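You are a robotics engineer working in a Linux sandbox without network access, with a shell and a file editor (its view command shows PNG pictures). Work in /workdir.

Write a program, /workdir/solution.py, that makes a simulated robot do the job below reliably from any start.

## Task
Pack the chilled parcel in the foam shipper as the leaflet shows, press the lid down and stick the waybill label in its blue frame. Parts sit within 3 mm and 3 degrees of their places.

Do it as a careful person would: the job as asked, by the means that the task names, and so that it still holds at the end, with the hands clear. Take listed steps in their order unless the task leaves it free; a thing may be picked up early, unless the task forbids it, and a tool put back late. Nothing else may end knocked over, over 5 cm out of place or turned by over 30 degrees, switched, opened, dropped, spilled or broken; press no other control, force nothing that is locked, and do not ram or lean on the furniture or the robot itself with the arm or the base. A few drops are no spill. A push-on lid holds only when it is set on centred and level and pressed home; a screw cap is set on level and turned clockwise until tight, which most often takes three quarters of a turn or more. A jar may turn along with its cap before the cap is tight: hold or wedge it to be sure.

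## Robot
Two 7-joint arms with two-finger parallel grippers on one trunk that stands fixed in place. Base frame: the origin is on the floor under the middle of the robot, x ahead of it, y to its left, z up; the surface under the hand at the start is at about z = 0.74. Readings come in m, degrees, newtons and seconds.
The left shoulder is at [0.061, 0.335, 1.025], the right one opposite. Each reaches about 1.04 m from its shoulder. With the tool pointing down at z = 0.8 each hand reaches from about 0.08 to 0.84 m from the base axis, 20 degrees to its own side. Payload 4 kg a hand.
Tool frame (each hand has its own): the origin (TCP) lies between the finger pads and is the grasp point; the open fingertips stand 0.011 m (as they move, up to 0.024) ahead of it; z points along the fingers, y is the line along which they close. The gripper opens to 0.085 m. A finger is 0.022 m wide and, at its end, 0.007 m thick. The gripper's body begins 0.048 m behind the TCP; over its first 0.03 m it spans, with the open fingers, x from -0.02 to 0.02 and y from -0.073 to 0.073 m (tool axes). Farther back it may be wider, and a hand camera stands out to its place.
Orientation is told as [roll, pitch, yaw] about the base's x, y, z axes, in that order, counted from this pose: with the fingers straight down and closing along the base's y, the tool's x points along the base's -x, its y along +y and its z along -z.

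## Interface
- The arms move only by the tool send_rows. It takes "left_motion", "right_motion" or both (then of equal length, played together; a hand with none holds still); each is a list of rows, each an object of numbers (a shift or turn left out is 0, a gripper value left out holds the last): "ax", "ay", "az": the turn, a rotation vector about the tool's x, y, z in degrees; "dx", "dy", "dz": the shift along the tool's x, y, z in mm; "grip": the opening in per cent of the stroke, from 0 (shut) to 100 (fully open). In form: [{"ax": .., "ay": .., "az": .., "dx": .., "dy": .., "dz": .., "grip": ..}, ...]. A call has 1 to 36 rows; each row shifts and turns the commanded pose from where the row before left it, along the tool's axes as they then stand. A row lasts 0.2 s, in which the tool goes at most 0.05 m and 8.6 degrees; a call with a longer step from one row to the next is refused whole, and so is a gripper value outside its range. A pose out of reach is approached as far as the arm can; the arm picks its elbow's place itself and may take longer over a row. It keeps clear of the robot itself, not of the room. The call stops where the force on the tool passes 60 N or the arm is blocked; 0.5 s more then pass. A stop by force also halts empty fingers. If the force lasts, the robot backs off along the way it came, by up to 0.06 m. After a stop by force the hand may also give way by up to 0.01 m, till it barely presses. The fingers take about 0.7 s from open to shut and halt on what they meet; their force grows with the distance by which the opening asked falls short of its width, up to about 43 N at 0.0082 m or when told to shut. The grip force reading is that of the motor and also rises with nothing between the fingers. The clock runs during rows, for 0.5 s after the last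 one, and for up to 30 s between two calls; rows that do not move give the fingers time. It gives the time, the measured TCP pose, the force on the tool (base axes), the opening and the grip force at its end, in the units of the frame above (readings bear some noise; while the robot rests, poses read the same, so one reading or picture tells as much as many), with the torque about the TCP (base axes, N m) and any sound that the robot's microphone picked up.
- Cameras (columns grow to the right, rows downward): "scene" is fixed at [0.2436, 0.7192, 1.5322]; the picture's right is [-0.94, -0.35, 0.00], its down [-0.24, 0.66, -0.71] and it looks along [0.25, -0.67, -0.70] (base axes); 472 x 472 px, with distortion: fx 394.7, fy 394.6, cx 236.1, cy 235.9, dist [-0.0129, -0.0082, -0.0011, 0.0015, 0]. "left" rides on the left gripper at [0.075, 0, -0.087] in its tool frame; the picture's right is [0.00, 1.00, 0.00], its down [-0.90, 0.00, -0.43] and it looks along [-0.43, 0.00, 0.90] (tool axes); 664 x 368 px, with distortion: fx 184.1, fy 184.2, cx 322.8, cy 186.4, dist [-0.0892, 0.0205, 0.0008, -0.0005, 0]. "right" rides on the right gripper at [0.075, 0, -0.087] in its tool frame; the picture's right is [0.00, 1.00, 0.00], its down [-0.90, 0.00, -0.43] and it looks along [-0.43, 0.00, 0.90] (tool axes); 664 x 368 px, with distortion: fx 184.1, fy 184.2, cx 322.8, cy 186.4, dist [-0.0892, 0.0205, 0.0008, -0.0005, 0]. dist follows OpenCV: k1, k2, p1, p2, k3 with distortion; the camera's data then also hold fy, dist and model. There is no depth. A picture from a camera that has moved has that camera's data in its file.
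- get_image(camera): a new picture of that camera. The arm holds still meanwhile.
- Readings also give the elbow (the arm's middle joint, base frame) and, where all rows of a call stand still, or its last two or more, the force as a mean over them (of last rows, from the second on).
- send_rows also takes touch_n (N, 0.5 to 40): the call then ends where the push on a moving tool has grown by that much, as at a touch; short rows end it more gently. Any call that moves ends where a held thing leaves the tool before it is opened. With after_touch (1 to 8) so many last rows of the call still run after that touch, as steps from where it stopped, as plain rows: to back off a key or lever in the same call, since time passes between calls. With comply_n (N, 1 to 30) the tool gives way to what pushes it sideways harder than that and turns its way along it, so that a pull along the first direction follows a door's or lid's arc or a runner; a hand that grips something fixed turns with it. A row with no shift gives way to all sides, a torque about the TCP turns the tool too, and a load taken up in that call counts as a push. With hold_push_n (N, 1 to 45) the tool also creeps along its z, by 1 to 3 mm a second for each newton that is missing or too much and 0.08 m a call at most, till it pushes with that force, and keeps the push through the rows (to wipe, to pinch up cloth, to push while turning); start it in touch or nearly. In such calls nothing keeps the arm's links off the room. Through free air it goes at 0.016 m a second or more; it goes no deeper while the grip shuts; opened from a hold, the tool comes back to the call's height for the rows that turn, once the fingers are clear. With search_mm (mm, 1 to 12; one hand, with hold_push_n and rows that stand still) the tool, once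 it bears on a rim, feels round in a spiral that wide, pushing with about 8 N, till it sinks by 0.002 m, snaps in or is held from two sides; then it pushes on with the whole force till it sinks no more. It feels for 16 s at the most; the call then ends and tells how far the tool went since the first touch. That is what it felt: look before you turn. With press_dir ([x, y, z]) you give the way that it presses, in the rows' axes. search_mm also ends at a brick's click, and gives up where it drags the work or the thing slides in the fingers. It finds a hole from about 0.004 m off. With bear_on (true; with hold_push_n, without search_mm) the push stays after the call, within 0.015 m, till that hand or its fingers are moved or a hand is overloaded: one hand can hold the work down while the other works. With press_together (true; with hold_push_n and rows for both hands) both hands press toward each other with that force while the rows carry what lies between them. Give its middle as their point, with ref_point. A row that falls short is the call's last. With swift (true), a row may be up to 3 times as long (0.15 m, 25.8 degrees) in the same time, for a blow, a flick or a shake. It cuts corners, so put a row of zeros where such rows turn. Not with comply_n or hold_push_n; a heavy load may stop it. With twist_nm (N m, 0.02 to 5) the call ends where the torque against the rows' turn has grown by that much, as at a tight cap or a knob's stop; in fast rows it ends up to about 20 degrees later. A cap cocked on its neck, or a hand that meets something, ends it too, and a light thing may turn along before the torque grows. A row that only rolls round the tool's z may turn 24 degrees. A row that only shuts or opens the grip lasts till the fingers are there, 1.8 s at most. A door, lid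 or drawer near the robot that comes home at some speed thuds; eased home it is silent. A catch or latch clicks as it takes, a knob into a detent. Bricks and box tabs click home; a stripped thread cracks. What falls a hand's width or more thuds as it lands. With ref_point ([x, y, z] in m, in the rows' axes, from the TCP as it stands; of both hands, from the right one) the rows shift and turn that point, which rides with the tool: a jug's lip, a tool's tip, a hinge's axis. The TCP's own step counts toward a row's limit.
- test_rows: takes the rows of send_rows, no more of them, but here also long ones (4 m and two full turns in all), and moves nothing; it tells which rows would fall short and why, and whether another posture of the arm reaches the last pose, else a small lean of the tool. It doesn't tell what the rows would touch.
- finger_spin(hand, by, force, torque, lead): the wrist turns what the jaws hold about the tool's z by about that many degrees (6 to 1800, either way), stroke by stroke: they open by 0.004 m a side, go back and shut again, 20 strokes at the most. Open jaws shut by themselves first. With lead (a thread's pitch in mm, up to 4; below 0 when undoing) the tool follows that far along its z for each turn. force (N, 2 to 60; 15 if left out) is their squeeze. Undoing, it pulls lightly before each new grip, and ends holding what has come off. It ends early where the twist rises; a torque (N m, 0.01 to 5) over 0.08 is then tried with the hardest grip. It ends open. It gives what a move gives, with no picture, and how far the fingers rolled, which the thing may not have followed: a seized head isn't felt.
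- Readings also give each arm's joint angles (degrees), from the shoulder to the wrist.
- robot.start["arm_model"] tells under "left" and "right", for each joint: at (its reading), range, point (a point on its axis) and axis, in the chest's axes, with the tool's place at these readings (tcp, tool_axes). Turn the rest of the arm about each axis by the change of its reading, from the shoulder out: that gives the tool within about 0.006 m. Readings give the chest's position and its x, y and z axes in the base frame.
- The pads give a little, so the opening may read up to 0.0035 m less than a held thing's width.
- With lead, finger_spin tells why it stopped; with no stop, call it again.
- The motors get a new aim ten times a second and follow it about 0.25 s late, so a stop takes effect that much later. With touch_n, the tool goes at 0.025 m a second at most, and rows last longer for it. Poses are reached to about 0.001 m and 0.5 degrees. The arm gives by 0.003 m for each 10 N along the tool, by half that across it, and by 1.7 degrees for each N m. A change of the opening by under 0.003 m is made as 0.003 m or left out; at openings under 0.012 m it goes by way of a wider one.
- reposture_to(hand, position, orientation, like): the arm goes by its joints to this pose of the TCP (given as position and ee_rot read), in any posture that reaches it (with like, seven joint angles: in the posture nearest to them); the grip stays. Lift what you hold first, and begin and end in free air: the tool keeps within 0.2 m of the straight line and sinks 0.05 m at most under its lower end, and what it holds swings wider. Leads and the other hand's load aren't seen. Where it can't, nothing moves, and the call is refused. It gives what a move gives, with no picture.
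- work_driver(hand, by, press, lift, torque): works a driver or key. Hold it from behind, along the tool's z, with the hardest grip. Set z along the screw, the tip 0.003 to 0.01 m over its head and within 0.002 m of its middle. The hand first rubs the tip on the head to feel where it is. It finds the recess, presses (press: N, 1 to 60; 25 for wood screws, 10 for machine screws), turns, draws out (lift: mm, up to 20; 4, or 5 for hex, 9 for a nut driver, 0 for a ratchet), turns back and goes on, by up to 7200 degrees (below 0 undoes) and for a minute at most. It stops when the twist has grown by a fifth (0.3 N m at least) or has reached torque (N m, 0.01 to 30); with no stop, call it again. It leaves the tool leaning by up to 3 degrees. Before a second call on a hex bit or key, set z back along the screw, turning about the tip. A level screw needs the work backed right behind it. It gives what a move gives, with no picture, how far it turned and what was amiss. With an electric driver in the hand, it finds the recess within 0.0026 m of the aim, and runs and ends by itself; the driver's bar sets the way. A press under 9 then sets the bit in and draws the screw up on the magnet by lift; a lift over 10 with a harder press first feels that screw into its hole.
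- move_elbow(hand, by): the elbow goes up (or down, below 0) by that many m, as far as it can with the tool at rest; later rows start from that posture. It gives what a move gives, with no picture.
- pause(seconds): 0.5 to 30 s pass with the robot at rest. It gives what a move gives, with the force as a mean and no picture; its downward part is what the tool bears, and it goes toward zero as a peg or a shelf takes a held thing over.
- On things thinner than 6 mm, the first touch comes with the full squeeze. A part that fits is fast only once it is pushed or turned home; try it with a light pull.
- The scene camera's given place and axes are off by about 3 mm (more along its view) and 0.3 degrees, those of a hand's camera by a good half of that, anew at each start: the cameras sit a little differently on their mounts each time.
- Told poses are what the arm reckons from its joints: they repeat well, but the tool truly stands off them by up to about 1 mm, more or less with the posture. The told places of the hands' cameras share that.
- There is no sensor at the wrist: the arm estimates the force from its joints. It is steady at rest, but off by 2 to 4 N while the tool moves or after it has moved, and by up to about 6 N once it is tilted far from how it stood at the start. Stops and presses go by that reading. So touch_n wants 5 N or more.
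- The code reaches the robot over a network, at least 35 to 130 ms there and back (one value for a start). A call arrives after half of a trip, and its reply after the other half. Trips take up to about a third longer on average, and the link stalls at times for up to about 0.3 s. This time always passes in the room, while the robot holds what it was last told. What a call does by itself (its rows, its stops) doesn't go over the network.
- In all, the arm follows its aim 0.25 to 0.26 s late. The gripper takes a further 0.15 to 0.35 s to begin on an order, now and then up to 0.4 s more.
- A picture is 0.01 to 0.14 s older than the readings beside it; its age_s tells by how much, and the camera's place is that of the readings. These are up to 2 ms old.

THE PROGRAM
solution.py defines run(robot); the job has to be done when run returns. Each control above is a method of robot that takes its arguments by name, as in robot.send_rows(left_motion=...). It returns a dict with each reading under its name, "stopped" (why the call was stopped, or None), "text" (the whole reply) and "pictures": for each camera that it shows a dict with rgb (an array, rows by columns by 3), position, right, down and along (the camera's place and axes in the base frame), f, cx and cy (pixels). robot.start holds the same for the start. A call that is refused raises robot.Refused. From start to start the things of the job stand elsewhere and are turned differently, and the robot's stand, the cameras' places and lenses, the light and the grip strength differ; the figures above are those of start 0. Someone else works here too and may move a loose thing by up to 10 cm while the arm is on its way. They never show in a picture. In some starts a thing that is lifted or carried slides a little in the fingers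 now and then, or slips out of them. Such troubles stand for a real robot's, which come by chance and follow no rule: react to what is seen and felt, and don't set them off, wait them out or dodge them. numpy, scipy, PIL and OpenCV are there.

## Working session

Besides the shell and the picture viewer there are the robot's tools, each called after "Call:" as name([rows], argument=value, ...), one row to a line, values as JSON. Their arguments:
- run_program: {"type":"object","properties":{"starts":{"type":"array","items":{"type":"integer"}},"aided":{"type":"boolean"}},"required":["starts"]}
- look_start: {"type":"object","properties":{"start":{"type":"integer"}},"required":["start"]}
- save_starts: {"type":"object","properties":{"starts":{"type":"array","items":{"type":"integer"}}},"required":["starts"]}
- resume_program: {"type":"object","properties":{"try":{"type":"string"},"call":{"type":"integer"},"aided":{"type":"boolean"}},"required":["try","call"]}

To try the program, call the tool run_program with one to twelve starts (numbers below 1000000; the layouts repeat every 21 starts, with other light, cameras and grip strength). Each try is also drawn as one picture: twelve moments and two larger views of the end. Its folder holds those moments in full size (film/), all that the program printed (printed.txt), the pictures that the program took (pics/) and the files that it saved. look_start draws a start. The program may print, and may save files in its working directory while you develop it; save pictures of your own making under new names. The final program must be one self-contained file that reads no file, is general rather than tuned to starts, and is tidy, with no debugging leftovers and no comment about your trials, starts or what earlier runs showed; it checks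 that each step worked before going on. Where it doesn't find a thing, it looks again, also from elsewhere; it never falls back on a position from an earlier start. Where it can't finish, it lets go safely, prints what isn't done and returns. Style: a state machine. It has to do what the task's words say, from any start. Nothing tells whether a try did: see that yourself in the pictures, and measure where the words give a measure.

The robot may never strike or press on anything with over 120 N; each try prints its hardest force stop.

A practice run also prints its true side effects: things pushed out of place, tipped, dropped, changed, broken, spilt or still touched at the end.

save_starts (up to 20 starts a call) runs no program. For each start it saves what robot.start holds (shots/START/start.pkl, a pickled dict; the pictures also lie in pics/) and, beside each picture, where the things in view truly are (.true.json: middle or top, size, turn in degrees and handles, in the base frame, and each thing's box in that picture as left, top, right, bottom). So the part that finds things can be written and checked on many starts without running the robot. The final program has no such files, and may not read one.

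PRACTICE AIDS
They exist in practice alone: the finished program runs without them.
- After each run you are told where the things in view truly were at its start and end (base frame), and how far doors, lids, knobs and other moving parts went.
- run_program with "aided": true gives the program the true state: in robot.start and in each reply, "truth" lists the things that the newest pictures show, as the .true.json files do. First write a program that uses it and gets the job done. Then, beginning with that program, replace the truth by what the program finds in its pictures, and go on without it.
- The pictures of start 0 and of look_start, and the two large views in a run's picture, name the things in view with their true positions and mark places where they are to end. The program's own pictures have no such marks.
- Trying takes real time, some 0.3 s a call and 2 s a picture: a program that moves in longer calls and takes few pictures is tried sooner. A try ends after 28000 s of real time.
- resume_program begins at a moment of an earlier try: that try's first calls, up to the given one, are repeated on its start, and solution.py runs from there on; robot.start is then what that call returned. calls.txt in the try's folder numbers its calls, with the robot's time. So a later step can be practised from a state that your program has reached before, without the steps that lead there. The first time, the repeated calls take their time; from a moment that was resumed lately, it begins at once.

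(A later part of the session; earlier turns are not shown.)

View /workdir/v/a.png

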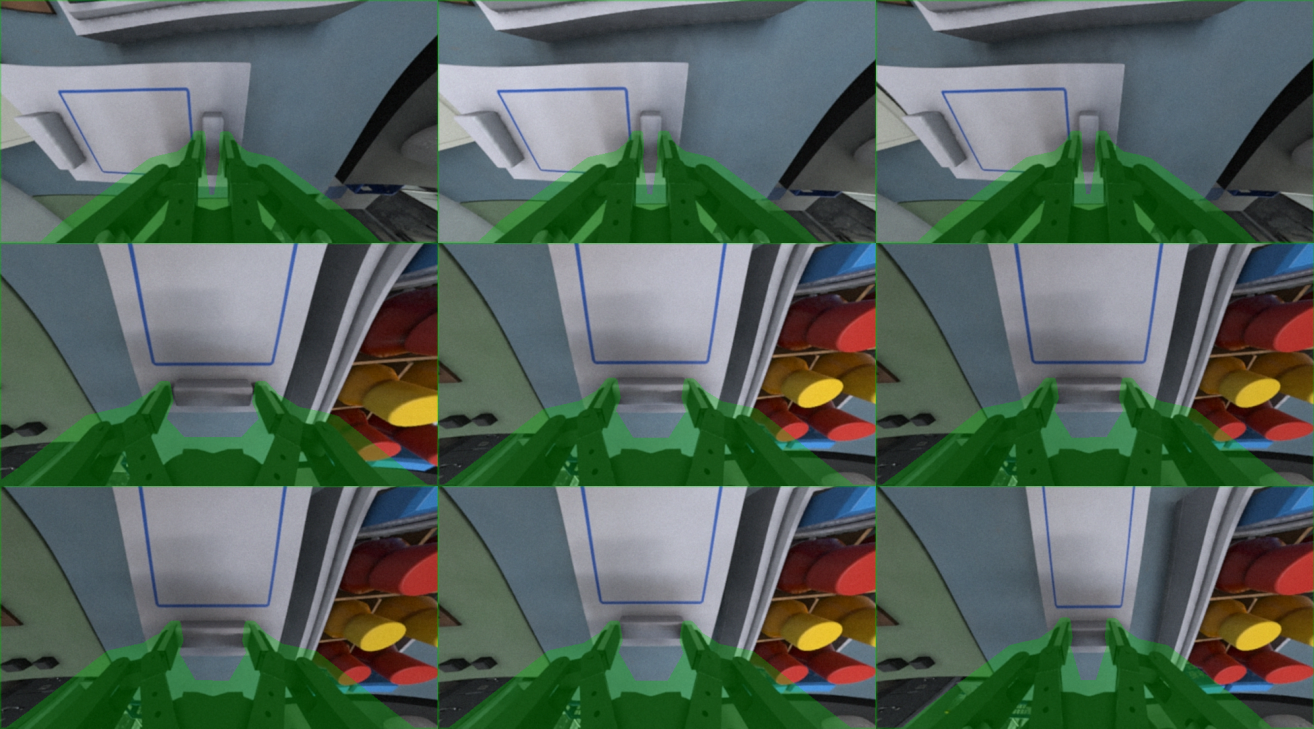

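```bash
cd /workdir && ls && wc -l src/*.py dev/*.py && cat mk.sh && cat src/p00_head.py src/p05_const.py src/p10_geom.py
```

```text
__pycache__
cam.py
dev
ev.py
kin0.py
last.sh
lay.py
mk.sh
mont.py
pics
runs
rv.py
shots
solution.py
src
start0
v
   11 src/p00_head.py
   12 src/p05_const.py
   87 src/p10_geom.py
   73 src/p20_kin.py
   40 src/p25_hand.py
  101 src/p30_view.py
  197 src/p35_fit.py
  116 src/p40_kinds.py
   63 src/p45_room.py
  159 src/p50_arm.py
  127 src/p60_plan.py
  277 src/p70_job.py
   63 dev/d_arm.py
  116 dev/d_log.py
    2 dev/d_model.py
   25 dev/e1.py
   61 dev/e2.py
   15 dev/e3.py
   24 dev/e4.py
   25 dev/e5.py
   48 dev/meas1.py
   55 dev/off.py
   14 dev/show.py
   24 dev/t1.py
   22 dev/t2.py
   37 dev/t3.py
   17 dev/t4.py
   33 dev/t5.py
    9 dev/t6.py
   14 dev/x1.py
   19 dev/x2.py
   44 dev/xlib.py
 1930 total
#!/bin/bash
# development build: mk.sh [extra files]
cd /workdir; cat src/p*.py dev/d_log.py "$@" > solution.py; python3 -m py_compile solution.py
"""Pack the chilled parcel: dividers, bottles, ice bricks, lid and waybill label."""
import functools
import itertools

import cv2
import numpy as np
from scipy import ndimage
from scipy.spatial.transform import Rotation

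UP = np.array([0.0, 0.0, 1.0])
HANDS = ("left", "right")
# Sizes in metres. A thing's origin is the middle of its underside, its x its long level axis.
TABLE = 0.740
SHIPPER_HALF = (0.1365, 0.078)          # outside of the shipper and of the lid
CAVITY_HALF = (0.119, 0.0605)
CROSS_WALL = 0.093                      # the walls between the bottles' bay and the brick pockets
FLOOR, WALL_TOP, LEDGE, LIP = 0.015, 0.042, 0.054, 0.063
LID_TOP, HANDLE_TOP = 0.0555, 0.074
HANDLE_AT, HANDLE_HALF = 0.103, (0.010, 0.035)
FRAME_HALF, FRAME_LINE = (0.0745, 0.0555), 0.004
LABEL_HALF, LABEL_LEVEL = (0.065, 0.046), 0.0755
RACK_HALF, RACK_TOP, RACK_SLOTS = (0.099, 0.058), 0.005, (-0.026, 0.012, 0.050)
FULL_OPENING = 0.085


# ---------------------------------------------------------------- geometry

def unit(v):
    v = np.asarray(v, float)
    return v / np.linalg.norm(v, axis=-1, keepdims=True)


def turn(axis, degrees):
    """Rotation matrix of a turn about an axis."""
    return Rotation.from_rotvec(unit(axis) * degrees, degrees=True).as_matrix()


def turn_vector(R):
    """Rotation vector of a matrix, in degrees."""
    return Rotation.from_matrix(R).as_rotvec(degrees=True)


def heading(degrees):
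    return np.array([np.cos(np.radians(degrees)), np.sin(np.radians(degrees)), 0.0])


def bearing(v):
    return float(np.degrees(np.arctan2(v[1], v[0])))


def wrap(degrees, period=360.0):
    return (degrees + period / 2) % period - period / 2


class Pose:
    """A rigid frame: its origin p and its axes, the columns of R."""

    def __init__(self, p=(0, 0, 0), R=None):
        self.p = np.array(p, float)
        self.R = np.eye(3) if R is None else np.array(R, float)

    @staticmethod
    def flat(x, y, z, yaw):
        return Pose((x, y, z), turn(UP, yaw))

    def __matmul__(self, other):
        return Pose(self.p + self.R @ other.p, self.R @ other.R)

    def inv(self):
        return Pose(-self.R.T @ self.p, self.R.T)

    def at(self, points):
        """Own coordinates to outer ones."""
        return np.asarray(points, float) @ self.R.T + self.p

    def local(self, points):
        """Outer coordinates to own ones."""
        return (np.asarray(points, float) - self.p) @ self.R

    def moved(self, shift):
        return Pose(self.p + shift, self.R)

    def raised(self, height):
        return self.moved(UP * height)

    def at_height(self, z):
        return self.raised(z - self.p[2])

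    def nudged(self, step):
        """Shifted by step[:3] and turned by step[3:] (radians) about its origin, in outer axes."""
        return Pose(self.p + step[:3], Rotation.from_rotvec(step[3:6]).as_matrix() @ self.R)

    def angle_to(self, other):
        return float(np.linalg.norm(turn_vector(self.R.T @ other.R)))

    @property
    def yaw(self):
        return bearing(self.R[:, 0])

    @property
    def tilt(self):
        return float(np.degrees(np.arccos(np.clip(self.R[2, 2], -1, 1))))


def hand_axes(camera_side, pitch=0.0, lean=0.0):
    """Tool axes: fingers down with the camera toward the bearing camera_side, then swung toward the
    camera's side by pitch (about the closing line) and toward the tool's y by lean."""
    x = heading(camera_side)
    R = np.column_stack([x, np.cross(-UP, x), -UP])
    return R @ turn((0, 1, 0), pitch) @ turn((-1, 0, 0), lean)
```

```bash
cd /workdir && cat src/p20_kin.py src/p25_hand.py src/p30_view.py
```

```text
# ---------------------------------------------------------------- arm kinematics

def spin_z(a):
    c, s, o = np.cos(a), np.sin(a), np.zeros_like(a)
    return np.stack([c, -s, o, s, c, o, o, o, o + 1], -1).reshape(a.shape + (3, 3))


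def spin_y(a):
    c, s, o = np.cos(a), np.sin(a), np.zeros_like(a)
    return np.stack([c, o, s, o, o + 1, o, -s, o, c], -1).reshape(a.shape + (3, 3))


class Kinematics:
    """A shoulder-elbow-wrist model of one arm, taken from the arm model that the robot tells."""

    SWIVELS = np.radians(np.arange(-80.0, 81.0, 8.0))

    def __init__(self, model, chest):
        self.model, self.chest = model, chest
        self.limits = np.array(model["range"], float)
        tool, points, axes = self.forward(np.zeros(7))
        self.shoulder = np.array([points[0][0], points[0][1], points[1][2]])
        self.upper = points[3][2] - points[1][2]
        self.fore = points[5][2] - points[3][2]
        self.hand = tool.p[2] - points[5][2]
        self.signs = np.sign(axes[:, 1] + axes[:, 2])
        self.flange = tool.R
        self.outward = np.sign(self.shoulder[1])

    def forward(self, q):
        """The tool's pose, and each joint's point and axis, at these joint angles."""
        m, link, points, axes = self.model, self.chest, [], []
        for point, axis, zero, angle in zip(m["point"], m["axis"], m["at"], q):
            points.append(link.at(point))
            axes.append(link.R @ unit(axis))
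            R = turn(axis, angle - zero)
            link = link @ Pose(np.array(point) - R @ point, R)
        return link @ Pose(m["tcp"], np.array(m["tool_axes"]).T), np.array(points), np.array(axes)

    def stretch(self, pose):
        """Distance from the shoulder to the wrist."""
        return float(np.linalg.norm(pose.p - self.hand * pose.R[:, 2] - self.shoulder))

    def posture(self, pose, longest=0.722):
        """The easiest joint angles for a pose and their cost, or (None, inf) if it is out of reach."""
        wrist = pose.p - self.hand * pose.R[:, 2] - self.shoulder
        d = np.linalg.norm(wrist)
        if not 0.275 < d < longest:
            return None, np.inf
        n = wrist / d
        top = unit(UP - n * n[2])
        side = np.cross(top, n) * self.outward
        along = (d * d + self.upper ** 2 - self.fore ** 2) / (2 * d)
        swivel = self.SWIVELS[:, None]
        elbow = n * along + np.sqrt(self.upper ** 2 - along ** 2) * (top * np.cos(swivel) + side * np.sin(swivel))
        a1, a2 = np.arctan2(elbow[:, 1], elbow[:, 0]), np.arccos(elbow[:, 2] / self.upper)
        R = spin_z(a1) @ spin_y(a2)
        fore = np.einsum("nji,nj->ni", R, (wrist - elbow) / self.fore)
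        a3, a4 = np.arctan2(fore[:, 1], fore[:, 0]), np.arccos(np.clip(fore[:, 2], -1, 1))
        W = (R @ spin_z(a3) @ spin_y(a4)).transpose(0, 2, 1) @ pose.R @ self.flange.T
        a5, a6 = np.arctan2(W[:, 1, 2], W[:, 0, 2]), np.arccos(np.clip(W[:, 2, 2], -1, 1))
        a7 = np.arctan2(W[:, 2, 1], -W[:, 2, 0])
        both = [(a1, a2, a3, a4, a5, a6, a7), (a1, a2, a3, a4, a5 + np.pi, -a6, a7 + np.pi)]
        q = wrap(np.degrees(np.vstack([np.stack(a, 1) for a in both]))) * self.signs
        room = np.minimum(q - self.limits[:, 0], self.limits[:, 1] - q)
        cost = (np.tile((np.degrees(self.SWIVELS) - 12) / 40, 2) ** 2 + (q[:, 4] / 100) ** 4 + (q[:, 6] / 140) ** 4
                + (np.clip(20 - np.abs(q[:, 5]), 0, None) / 20) ** 2
                + (np.clip(20 - room, 0, None) ** 2).sum(1) / 150 + (max(d - 0.68, 0) / 0.03) ** 2)
        cost[room.min(1) < 5] = np.inf
        best = int(np.argmin(cost))
        return (q[best], float(cost[best])) if np.isfinite(cost[best]) else (None, np.inf)


# ---------------------------------------------------------------- the hand's shape

def box_corners(x, y, z):
    return np.array([(a, b, c) for a in x for b in y for c in z], float)


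def circle(radius, z, count=28):
    return np.array([radius * heading(360 * (k + 0.5) / count) + z * UP for k in range(count)])


def tip_ahead(opening):
    """How far the fingertips stand ahead of the TCP: they swing forward as they shut."""
    return np.sqrt(0.05715 ** 2 - (opening / 2 - 0.005) ** 2) - 0.0325


def finger_sections(opening):
    """Cross sections of one finger from its tip back to the palm, each as four corners in tool axes."""
    y, tip = opening / 2, tip_ahead(opening)
    rows = [(tip, y, y + 0.007, 0.011), (tip - 0.019, y, y + 0.010, 0.011), (tip - 0.036, y, y + 0.016, 0.014),
            (tip - 0.050, 0.6 * y, y + 0.030, 0.020), (-0.062, 0.0, 0.054 + 0.45 * y, 0.020),
            (-0.085, 0.0, 0.054 + 0.45 * y, 0.020)]
    return [box_corners((-x, x), (inner, outer), (z,)) for z, inner, outer, x in rows]


@functools.lru_cache(maxsize=None)
def hand_points(opening):
    """Points over the fingers, palm, wrist and camera in tool axes, for checking the room around them."""
    s = finger_sections(opening)
    finger = np.vstack([a + (b - a) * t for a, b in zip(s, s[1:]) for t in (0, 0.33, 0.67)] + s[-1:])
    finger = np.vstack([finger, finger * [0, 1, 1]])
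    return np.vstack([finger, finger * [1, -1, 1]]
                     + [circle(r, -z, 12) for z, r in ((0.085, 0.038), (0.12, 0.044), (0.17, 0.047),
                                                       (0.22, 0.047), (0.27, 0.047), (0.32, 0.05))]
                     + [box_corners((0.058,), (-0.02, 0.02), (-0.092,)),
                        box_corners((0.092,), (-0.02, 0.02), (-0.076,)),
                        box_corners((0.106,), (-0.02, 0.02), (-0.105,)),
                        box_corners((0.085,), (-0.046, 0, 0.046), (-0.150, -0.185)),
                        box_corners((-0.062,), (-0.025, 0.025), (-0.090, -0.135))])


# ---------------------------------------------------------------- pictures

def ramp(value, low, high):
    return np.clip((value - low) / (high - low), 0, 1)


def excess(a, b):
    return (a - b) / (a + b + 8)


# Picture planes in which edges are looked for, and masks that tell how much a pixel is of a colour.
PLANES = {
    "light": lambda r, g, b: 0.45 * r + 0.4 * g + 0.15 * b,
    "red": lambda r, g, b: r - g,
    "yellow": lambda r, g, b: g - b,
    "blue": lambda r, g, b: b - r,
    "brown": lambda r, g, b: r - b,
    "is white": lambda r, g, b: ramp(np.minimum(r, b), 105, 140),
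    "is paper": lambda r, g, b: ramp(cv2.dilate(np.minimum(r, b), np.ones((2, 2))), 125, 175),
    "is red": lambda r, g, b: ramp(excess(r, g), 0.2, 0.3),
    "is yellow": lambda r, g, b: ramp(excess(np.minimum(r, g), b), 0.3, 0.42),
    "is blue": lambda r, g, b: ramp(excess(b, r), 0.21, 0.3),
    "is ink": lambda r, g, b: ramp(b - r - cv2.medianBlur(b - r, 5), 2, 14),
    "is brown": lambda r, g, b: (ramp(excess(r, b), 0.06, 0.14) * ramp(excess(r, g), 0.03, 0.07)
                                 * ramp(excess(r, g), 0.32, 0.24) * ramp(excess(g, b), 0.48, 0.38)),
}
TABLE_COLOUR = np.array([91.0, 108.0, 120.0])


class View:
    """One picture with its camera. `mount` corrects the camera's told place, in the camera's own axes;
    `gain` evens out its colours; `clear` marks the pixels that show the room."""

    def __init__(self, picture, mount=None, gain=1.0):
        self.rgb = (np.asarray(picture["rgb"]) * gain).astype(np.float32)
        axes = np.column_stack([picture["right"], picture["down"], picture["along"]])
        self.told = Pose(picture["position"], Rotation.from_matrix(axes).as_matrix())
        self.camera = self.told @ (mount or Pose())
        self.focal = np.array([picture["f"], picture.get("fy", picture["f"])])
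        self.centre = np.array([picture["cx"], picture["cy"]])
        self.dist = np.asarray(picture.get("dist", np.zeros(5)), float)
        self.clear = np.zeros(self.rgb.shape[:2], np.float32)
        self.clear[2:-2, 2:-2] = 1
        self.planes = {}

    def pixels(self, q):
        """Pixels of points in the camera's axes; those behind it land far outside the picture."""
        ahead = q[..., 2] > 0.01
        xy = np.clip(q[..., :2] / np.where(ahead, q[..., 2], 1.0)[..., None], -5, 5)
        x, y = xy[..., 0], xy[..., 1]
        k1, k2, p1, p2, k3 = self.dist
        r = x * x + y * y
        g = 1 + r * (k1 + r * (k2 + r * k3))
        bent = np.stack([x * g + 2 * p1 * x * y + p2 * (r + 2 * x * x),
                         y * g + 2 * p2 * x * y + p1 * (r + 2 * y * y)], -1)
        return np.where((ahead & (r < 6))[..., None], bent * self.focal + self.centre, -1000.0)

    def project(self, points):
        return self.pixels(self.camera.local(points))

    def hide(self, points, margin=3):
        """Marks the picture of the convex body round these points as not clear."""
        share = np.linspace(0, 1, 4)[:, None, None, None]
        uv = self.project((points[:, None] * share + points[None] * (1 - share)).reshape(-1, 3))
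        uv = uv[uv[:, 0] > -999]
        if len(uv) > 2:
            hull = cv2.convexHull(np.round(uv).astype(np.int32))
            cv2.fillConvexPoly(self.clear, hull, 0)
            cv2.polylines(self.clear, [hull], True, 0, 2 * margin)

    def hide_fingers(self, tool, opening):
        sections = finger_sections(opening)
        for a, b in zip(sections, sections[1:]):
            for side in (1, -1):
                self.hide(tool.at(np.vstack([a, b]) * [1, side, 1]))
        self.hide(tool.at(box_corners((-0.02, 0.02), (-0.02, 0.02), (-0.085, -0.050))))

    def plane(self, name):
        if name not in self.planes:
            self.planes[name] = np.ascontiguousarray(PLANES[name](*cv2.split(self.rgb)), np.float32)
        return self.planes[name]

    @staticmethod
    def sample(image, uv):
        uv = np.asarray(uv, np.float32)
        if uv.ndim == 3:
            return cv2.remap(image, uv, None, cv2.INTER_LINEAR)
        return cv2.remap(image, uv[None], None, cv2.INTER_LINEAR)[0]

    def sees(self, points):
        return self.sample(self.clear, self.project(points)) > 0.99

    def table_colours(self):
        """The colours of the pixels that look like the bare table."""
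        x, y = np.meshgrid(np.arange(0.28, 0.8, 0.012), np.arange(-0.5, 0.45, 0.012))
        points = np.column_stack([x.ravel(), y.ravel(), np.full(x.size, TABLE)])
        colours = self.sample(self.rgb, self.project(points))[self.sees(points)]
        blueness = excess(colours[:, 2], colours[:, 0])
        return colours[(blueness > 0.03) & (blueness < 0.26) & (colours[:, 1] > 1.05 * colours[:, 0])]
```

```bash
cd /workdir && cat src/p35_fit.py
```

```text
# ---------------------------------------------------------------- fitting shapes to pictures

class Edges:
    """Points on a thing's edges, in its own axes, each with the edge's direction and the side on which
    the picture plane is brighter."""

    def __init__(self, plane, points, along, bright, least=3.0):
        self.plane, self.points, self.along, self.bright, self.least = plane, points, along, bright, least

    def only(self, keep):
        return Edges(self.plane, self.points[keep], self.along[keep], self.bright[keep], self.least)


def rectangle(plane, half, z, bright_inside=True, pitch=0.006, trim=0.004):
    """The edges of a level rectangle."""
    points, along, inward = [], [], []
    for axis in (0, 1):
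        run = np.linspace(trim - half[axis], half[axis] - trim, max(3, int(2 * half[axis] / pitch)))
        t, n = np.eye(3)[axis], np.eye(3)[1 - axis]
        for sign in (-1, 1):
            points.append(run[:, None] * t + sign * half[1 - axis] * n + z * UP)
            along.append(np.tile(t, (len(run), 1)))
            inward.append(np.tile(-sign * n, (len(run), 1)))
    return Edges(plane, np.vstack(points), np.vstack(along), np.vstack(inward) * (1 if bright_inside else -1))


def silhouette(plane, pieces, eye, pitch=0.003):
    """The outline, seen from `eye`, of convex pieces that are brighter than what lies behind them."""
    ahead = unit(np.vstack(pieces).mean(0) - eye)
    across = np.linalg.svd(ahead[None])[2][1:]

    def flat(points):
        return (100 * (points - eye) @ across.T / np.maximum((points - eye) @ ahead, 1e-3)[:, None]).astype(np.float32)

    rings = [piece[cv2.convexHull(flat(piece), returnPoints=False)[:, 0]] for piece in pieces]
    points, along, bright = [], [], []
    for ring, piece in zip(rings, pieces):
        others = [flat(other) for other in rings if other is not ring]
        for a, b in zip(ring, np.roll(ring, -1, 0)):
            count = max(1, round(np.linalg.norm(b - a) / pitch))
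            run = a + (b - a) * ((np.arange(count) + 0.5) / count)[:, None]
            for point, (u, v) in zip(run, flat(run).tolist()):
                if all(cv2.pointPolygonTest(other, (u, v), True) < -0.3 for other in others):
                    points.append(point)
                    along.append(b - a)
                    bright.append(piece.mean(0) - point)
    points, along, bright = (np.reshape(v, (-1, 3)) for v in (points, along, bright))
    return Edges(plane, points, unit(along), unit(bright), least=6.0)


class Trace:
    """Where a picture shows a thing's edges: each point's step, looked for within `reach` pixels across it."""

    def __init__(self, view, edges, pose, reach):
        self.view, self.looked = view, 0
        self.points, self.uv, self.normal = np.zeros((0, 3)), np.zeros((0, 2)), np.zeros((0, 2))
        if len(edges.points):
            edges = edges.only(view.sees(pose.at(edges.points)))
        if len(edges.points):
            self.measure(edges, pose, reach)

    def measure(self, edges, pose, reach):
        view, world = self.view, pose.at(edges.points)
        uv = view.project(world)
        along = unit(view.project(world + 1e-4 * edges.along @ pose.R.T) - uv + 1e-9)
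        normal = along[:, ::-1] * [1, -1]
        side = ((view.project(world + 1e-4 * edges.bright @ pose.R.T) - uv) * normal).sum(1)
        normal *= np.where(side < 0, -1, 1)[:, None]
        steps = np.arange(-reach - 1.5, reach + 1.51, 0.5)
        line = uv[:, None] + steps[:, None] * normal[:, None]
        profile = sum(view.sample(view.plane(edges.plane), line + k * along[:, None]) for k in (-0.7, 0, 0.7)) / 3
        slope = (profile[:, 4:] + profile[:, 3:-1] - profile[:, 1:-3] - profile[:, :-4]) / 3
        clear = view.sample(view.clear, line[:, 3:-3]) > 0.99
        steps, rows = steps[3:-3], np.arange(len(uv))
        peaks = slope[:, 1:-1] * (clear & (slope[:, 1:-1] >= slope[:, :-2]) & (slope[:, 1:-1] > slope[:, 2:]))
        best = np.argmax(peaks * np.exp(-0.5 * (steps / reach) ** 2), 1)
        before, at, after = (slope[rows, best + k] for k in range(3))
        offset = steps[best] + 0.25 * np.clip((after - before) / np.maximum(2 * at - before - after, 1e-6), -1, 1)
        found = peaks[rows, best] > edges.least
        self.looked = len(uv)
        self.points, self.uv, self.normal = edges.points[found], (uv + offset[:, None] * normal)[found], normal[found]

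    def misses(self, pose, camera=None):
        seen = self.view.pixels((camera or self.view.camera).local(pose.at(self.points)))
        return ((seen - self.uv) * self.normal).sum(1)


def traces(shape, pose, views, reach):
    found = [Trace(view, edges, pose, reach) for view in views for edges in shape(pose.local(view.camera.p))]
    return [t for t in found if t.looked]


def solve(misses, start, scale, rounds=3):
    """Robust least squares. `misses(x)` is in pixels; x counts in expected spreads, which hold it near 0."""
    x = np.array(start, float)
    for _ in range(rounds):
        r = misses(x)
        J = np.column_stack([(misses(x + 1e-3 * e) - r) / 1e-3 for e in np.eye(len(x))])
        w = 1 / (1 + (r / scale) ** 2) ** 2
        x -= np.linalg.solve(J.T @ (J * w[:, None]) + np.eye(len(x)), J.T @ (w * r) + x)
    return x


def freedoms(*ways):
    """The ways in which a fit may move a thing: ("shift", direction, metres) or ("turn", axis, degrees)."""
    return np.array([np.r_[unit(v) * size, 0, 0, 0] if way == "shift" else np.r_[0, 0, 0, unit(v) * np.radians(size)]
                     for way, v, size in ways])


ON_LEVEL = freedoms(("shift", (1, 0, 0), 0.01), ("shift", (0, 1, 0), 0.01), ("turn", UP, 8))


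class Fit:
    """A shape fitted to pictures: its pose, how many edge points could be seen and the share that agree."""

    def __init__(self, shape, guess, views, free=ON_LEVEL, reaches=(5, 3, 2)):
        x, self.pose, found = np.zeros(len(free)), guess, []
        for reach in reaches:
            found = traces(shape, self.pose, views, reach)
            if not found:
                break
            x = solve(lambda x: np.concatenate([t.misses(guess.nudged(x @ free)) for t in found]), x, reach / 2.5)
            self.pose = guess.nudged(x @ free)
        self.seen = sum(t.looked for t in found)
        self.share = sum(int((np.abs(t.misses(self.pose)) < 1.0).sum()) for t in found) / max(self.seen, 1)

    def good(self, share=0.55, seen=20):
        return self.share >= share and self.seen >= seen


def calibrate(views, things, mount):
    """Finds a hand camera's mount error from pictures of level things, given as (shape, pose) pairs."""
    spread = np.array([0.002, 0.002, 0.002, 0.004, 0.004, 0.004])
    x = np.r_[np.r_[mount.p, np.radians(turn_vector(mount.R))] / spread, np.zeros(3 * len(things))]

    def unpack(x):
        return (Pose().nudged(x[:6] * spread),
                [pose.nudged(step @ ON_LEVEL) for (_, pose), step in zip(things, x[6:].reshape(-1, 3))])

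    def misses(x):
        mount, poses = unpack(x)
        return np.concatenate([np.zeros(0)] + [t.misses(pose, t.view.told @ mount)
                                               for pose, group in zip(poses, found) for t in group])

    for reach in (6, 4, 2, 2):
        mount, poses = unpack(x)
        for view in views:
            view.camera = view.told @ mount
        found = [traces(shape, pose, views, reach) for (shape, _), pose in zip(things, poses)]
        x = solve(misses, x, reach / 3)
    return unpack(x)[0], (np.abs(misses(x)) < 0.7).sum() / max(sum(t.looked for group in found for t in group), 1)


class Layer:
    """A level cut through a thing, for the search: a rounded rectangle with a band that shows the mask's
    colour and a band that doesn't. Bands count from the outline outward."""

    def __init__(self, mask, z, half, radius=0.0, shows=(-1, -0.001), lacks=(0.003, 0.010), centre=0.0):
        self.mask, self.z, self.half, self.radius = mask, z, np.array(half), radius
        self.shows, self.lacks, self.centre = shows, lacks, centre

    def kernel(self, yaw, cell):
        n = int((np.hypot(*self.half) + abs(self.centre) + 0.014) / cell)
        fine = (np.arange(-3 * n - 1, 3 * n + 2) * cell / 3).astype(np.float32)
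        c, s = np.float32(heading(yaw)[:2])
        a = np.abs(fine[:, None] * c + fine * s - np.float32(self.centre)) - np.float32(self.half[0] - self.radius)
        b = np.abs(fine * c - fine[:, None] * s) - np.float32(self.half[1] - self.radius)
        d = np.hypot(np.maximum(a, 0), np.maximum(b, 0)) + np.minimum(np.maximum(a, b), 0) - self.radius
        shows, lacks = ((d > low) & (d < high) for low, high in (self.shows, self.lacks))
        kernel = (shows / shows.sum() - lacks / lacks.sum()).astype(np.float32)
        return 9 * cv2.resize(kernel, (2 * n + 1, 2 * n + 1), interpolation=cv2.INTER_AREA)


def search(layers, yaws, views, area, base, cell, count):
    """The likeliest places of a thing that stands on the level `base` within the area (x0, x1, y0, y1)."""
    rim = max(np.hypot(*layer.half) for layer in layers)
    xs, ys = np.arange(area[0] - rim, area[1] + rim, cell), np.arange(area[2] - rim, area[3] + rim, cell)
    grid = np.stack(np.meshgrid(xs, ys, [0.0], indexing="ij"), -1)[:, :, 0]
    maps = []
    for layer in layers:
        points = grid + UP * (base + layer.z)
        total, weight = np.zeros(grid.shape[:2], np.float32), np.full(grid.shape[:2], 0.01, np.float32)
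        for view in views:
            uv, rays = view.project(points), view.camera.p - points
            w = view.sample(view.clear, uv) * rays[..., 2] / np.linalg.norm(rays, axis=-1) ** 2
            total += w * view.sample(view.plane(layer.mask), uv)
            weight += w
        maps.append(total / weight)
    scores = np.array([sum(cv2.filter2D(level, -1, layer.kernel(yaw, cell), borderType=cv2.BORDER_CONSTANT)
                           for layer, level in zip(layers, maps)) for yaw in yaws]) / len(layers)
    best, which = scores.max(0), scores.argmax(0)
    inside = (grid[..., 0] >= area[0]) & (grid[..., 0] <= area[1]) & (grid[..., 1] >= area[2]) & (grid[..., 1] <= area[3])
    peaks = np.argwhere((best == ndimage.maximum_filter(best, int(0.03 / cell))) & (best > 0.15) & inside)
    peaks = sorted(peaks.tolist(), key=lambda ij: -best[ij[0], ij[1]])[:count]
    return [(Pose.flat(xs[i], ys[j], base, yaws[which[i, j]]), float(best[i, j])) for i, j in peaks]
```

```bash
cd /workdir && cat src/p40_kinds.py src/p45_room.py
```

```text
# ---------------------------------------------------------------- the things of the job

def slab(half, bottom, top):
    return box_corners((-half[0], half[0]), (-half[1], half[1]), (bottom, top))


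def facing(edges, eye, least):
    """Keeps the edges from whose dark side the eye looks, by at least the slope `least`."""
    rays = eye - edges.points
    return edges.only(-(rays * edges.bright).sum(1) > least * rays[:, 2])


class Body:
    """An upright box in a thing's axes, with its upright edges rounded by `radius`."""

    def __init__(self, half, bottom, top, centre=(0, 0), radius=0.0):
        self.centre = np.array([*centre, (bottom + top) / 2])
        self.half, self.radius = np.array([*half, (top - bottom) / 2]), radius
        if radius:
            self.corners = np.vstack([circle(radius, bottom, 12), circle(radius, top, 12)])
        else:
            self.corners = slab(half, bottom, top) + [*centre, 0]

    def distance(self, points):
        q = np.abs(points - self.centre) - self.half + [self.radius, self.radius, 0]
        side = np.hypot(*np.maximum(q[:, :2], 0).T) + np.minimum(q[:, :2].max(1), 0) - self.radius
        return np.hypot(np.maximum(side, 0), np.maximum(q[:, 2], 0)) + np.minimum(np.maximum(side, q[:, 2]), 0)


class Kind:
    """What a kind of thing measures and looks like. `shape(eye)` gives the edges to fit, `layers` the cuts
    to search with, `period` the turn after which it looks the same (None: any)."""

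    def __init__(self, name, bodies, shape, layers=(), period=180, base=TABLE):
        self.name, self.bodies, self.shape = name, bodies, shape
        self.layers, self.period, self.base = layers, period, base
        self.corners = np.vstack([body.corners for body in bodies])
        self.size = np.hypot(*self.corners[:, :2].T).max()
        self.height = self.corners[:, 2].max()

    def find(self, views, area, count=1, guesses=()):
        """Up to `count` fits of such things standing in the area, the best first."""
        large = self.size > 0.05
        yaws = np.arange(0, self.period, 4 if large else 10) if self.period else [0.0]
        fits = [(Fit(self.shape, pose, views, reaches=(8, 4, 2, 2)), 0.6) for pose in guesses]
        for pose, score in search(self.layers, yaws, views, area, self.base, 0.004 if large else 0.003, count + 3):
            # A single picture places a thing poorly along the line of sight.
            sight = unit((pose.p - views[0].camera.p) * [1, 1, 0])
            fits += [(Fit(self.shape, pose.moved(sight * shift), views, reaches=(8, 4, 2, 2)), score)
                     for shift in ((0, -0.012, 0.012) if len(views) == 1 else (0,))]
        found = []
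        for fit, _ in sorted(fits, key=lambda pair: -pair[0].share - pair[1]):
            if fit.good(0.45) and all(np.linalg.norm(fit.pose.p - other.pose.p) > 0.025 for other in found):
                found.append(fit)
        return found[:count]


SHIPPER_OUTSIDE = rectangle("light", SHIPPER_HALF, LEDGE)
SHIPPER_INSIDE = rectangle("light", CAVITY_HALF, LIP, bright_inside=False)
LID_EDGES = [rectangle("light", SHIPPER_HALF, LID_TOP),
             rectangle("blue", np.add(FRAME_HALF, FRAME_LINE / 2), LID_TOP, trim=0.007),
             rectangle("blue", np.subtract(FRAME_HALF, FRAME_LINE / 2), LID_TOP, bright_inside=False, trim=0.007)]
LABEL_EDGES = rectangle("light", LABEL_HALF, 0.0, pitch=0.004)
RACK_EDGES = rectangle("brown", RACK_HALF, RACK_TOP)
BOTTLE_PIECES = [np.vstack([circle(0.0175, 0.078), circle(0.0175, 0.058)]),
                 np.vstack([circle(0.017, 0.058), circle(0.026, 0.045), circle(0.026, 0.034)])]


def shipper_shape(eye):
    return [facing(SHIPPER_OUTSIDE, eye, -1.0), facing(SHIPPER_INSIDE, eye, 0.15)]


def rack_shape(eye):
    return [facing(RACK_EDGES, eye, -0.3)]


def bottle_kind(name, colour):
    bodies = [Body((r, r), bottom, top, radius=r)
              for r, bottom, top in ((0.026, 0, 0.047), (0.0215, 0.047, 0.053), (0.0175, 0.053, 0.078))]
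    layers = [Layer("is " + colour, z, (r, r), r) for z, r in ((0.077, 0.0175), (0.042, 0.026))]
    return Kind(name, bodies, lambda eye: [silhouette(colour, BOTTLE_PIECES, eye)], layers, None)


def divider_kind(name, length):
    half = (length / 2, 0.0015)
    top = rectangle("brown", half, 0.044, pitch=0.004, trim=0.001)
    return Kind(name, [Body(half, 0, 0.044)], lambda eye: [top])


WALL = 0.0175 / 2
SHIPPER = Kind("shipper",
               [Body(SHIPPER_HALF, 0, FLOOR)]
               + [Body((SHIPPER_HALF[0], WALL), 0, LIP, (0, s * (CAVITY_HALF[1] + WALL))) for s in (-1, 1)]
               + [Body((WALL, SHIPPER_HALF[1]), 0, LIP, (s * (CAVITY_HALF[0] + WALL), 0)) for s in (-1, 1)]
               + [Body((0.0035, CAVITY_HALF[1]), 0, WALL_TOP, (s * CROSS_WALL, 0)) for s in (-1, 1)],
               shipper_shape,
               [Layer("is white", LEDGE, SHIPPER_HALF, shows=(-0.015, -0.002)),
                Layer("is white", LIP, CAVITY_HALF, shows=(0.001, 0.008), lacks=(-0.010, -0.002))])
LID = Kind("lid",
           [Body(SHIPPER_HALF, 0, LID_TOP)] + [Body(HANDLE_HALF, LID_TOP, HANDLE_TOP, (s * HANDLE_AT, 0)) for s in (-1, 1)],
           lambda eye: LID_EDGES,
           [Layer("is white", LID_TOP, SHIPPER_HALF, shows=(-0.03, -0.002)),
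            Layer("is ink", LID_TOP, FRAME_HALF, shows=(-0.002, 0.002), lacks=(0.006, 0.012))])
LABEL = Kind("waybill label", [Body(LABEL_HALF, 0, 0.0005)], lambda eye: [LABEL_EDGES],
             [Layer("is paper", 0.0, LABEL_HALF, shows=(-0.012, -0.001))], base=TABLE + LABEL_LEVEL)
RACK = Kind("divider rack", [Body(RACK_HALF, 0, 0.013)], rack_shape,
            [Layer("is brown", RACK_TOP, RACK_HALF, shows=(-0.03, -0.002))])
CHILLI = bottle_kind("chilli sauce bottle", "red")
HONEY = bottle_kind("honey bottle", "yellow")
BRICK = Kind("ice brick", [Body((0.0275, 0.0095), 0, 0.068)],
             lambda eye: [silhouette("blue", [slab((0.027, 0.009), 0.0005, 0.0675)], eye)],
             [Layer("is blue", z, (0.0275, 0.0095)) for z in (0.066, 0.035, 0.003)])
LONG_DIVIDER = divider_kind("long divider", 0.179)
SHORT_DIVIDER = divider_kind("short divider", 0.118)


# ---------------------------------------------------------------- the room

class Thing:
    """A thing of the job where it was last seen; `place` is its place in the shipper once it is packed."""

    def __init__(self, kind, pose):
        self.kind, self.pose, self.place = kind, pose, None


LEAFLET = Body((0.215, 0.05), 0, 0.31, (0.045, -0.05))
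LEAFLET_FOOT = Pose((0, -0.064, 0), turn((1, 0, 0), 30))
NEXT_STATIONS = [Body((0.25, 0.2), 0, 0.10, (-0.73, 0.08)), Body((0.2, 0.1), 0, 0.27, (-0.78, -0.17)),
                 Body((0.2, 0.3), 0, 0.09, (0.85, 0.1))]
BACK_WALL = Body((1.0, 0.1), 0, 1.0, (0, -0.35))
TABLE_TOP = Body((2.0, 2.0), TABLE - 0.1, TABLE)
DISPENSER = Body((0.054, 0.056), -LABEL_LEVEL, 0, (0.021, 0))


class Room:
    """What stands on the table. The fixed furniture is placed from the divider rack, whose y faces the robot."""

    def __init__(self):
        self.things, self.dispenser = [], None

    def all(self, kind):
        return [thing for thing in self.things if thing.kind is kind]

    def one(self, kind):
        return next(iter(self.all(kind)), None)

    def move(self, thing, pose):
        """Notes a thing's new pose. What is packed goes along with the shipper."""
        if thing.kind.period:
            spin = pose.yaw - thing.pose.yaw
            pose = pose @ Pose.flat(0, 0, 0, wrap(spin, thing.kind.period) - spin)
        if thing.kind is SHIPPER:
            for packed in self.things:
                if packed.place:
                    packed.pose = pose @ thing.pose.inv() @ packed.pose
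        thing.pose = pose

    def obstacles(self, without=None):
        found = [(Pose(), [TABLE_TOP])] + [(t.pose, t.kind.bodies) for t in self.things if t is not without]
        if self.dispenser:
            found.append((self.dispenser, [DISPENSER]))
        for rack in self.all(RACK):
            found += [(rack.pose @ LEAFLET_FOOT, [LEAFLET]), (rack.pose, NEXT_STATIONS + [BACK_WALL])]
        return found

    def gaps(self, points, without=None, heed=0.04):
        """The distances of these points from each obstacle that lies within `heed` of them."""
        gaps = [heed]
        for pose, bodies in self.obstacles(without):
            local = pose.local(points)
            low, high = local.min(0) - heed, local.max(0) + heed
            gaps += [body.distance(local).min() for body in bodies
                     if (body.centre + body.half > low).all() and (body.centre - body.half < high).all()]
        return np.array(gaps)

    def highest(self, without=None):
        return max([TABLE + 0.095] + [t.pose.p[2] + t.kind.height for t in self.things if t is not without])
```

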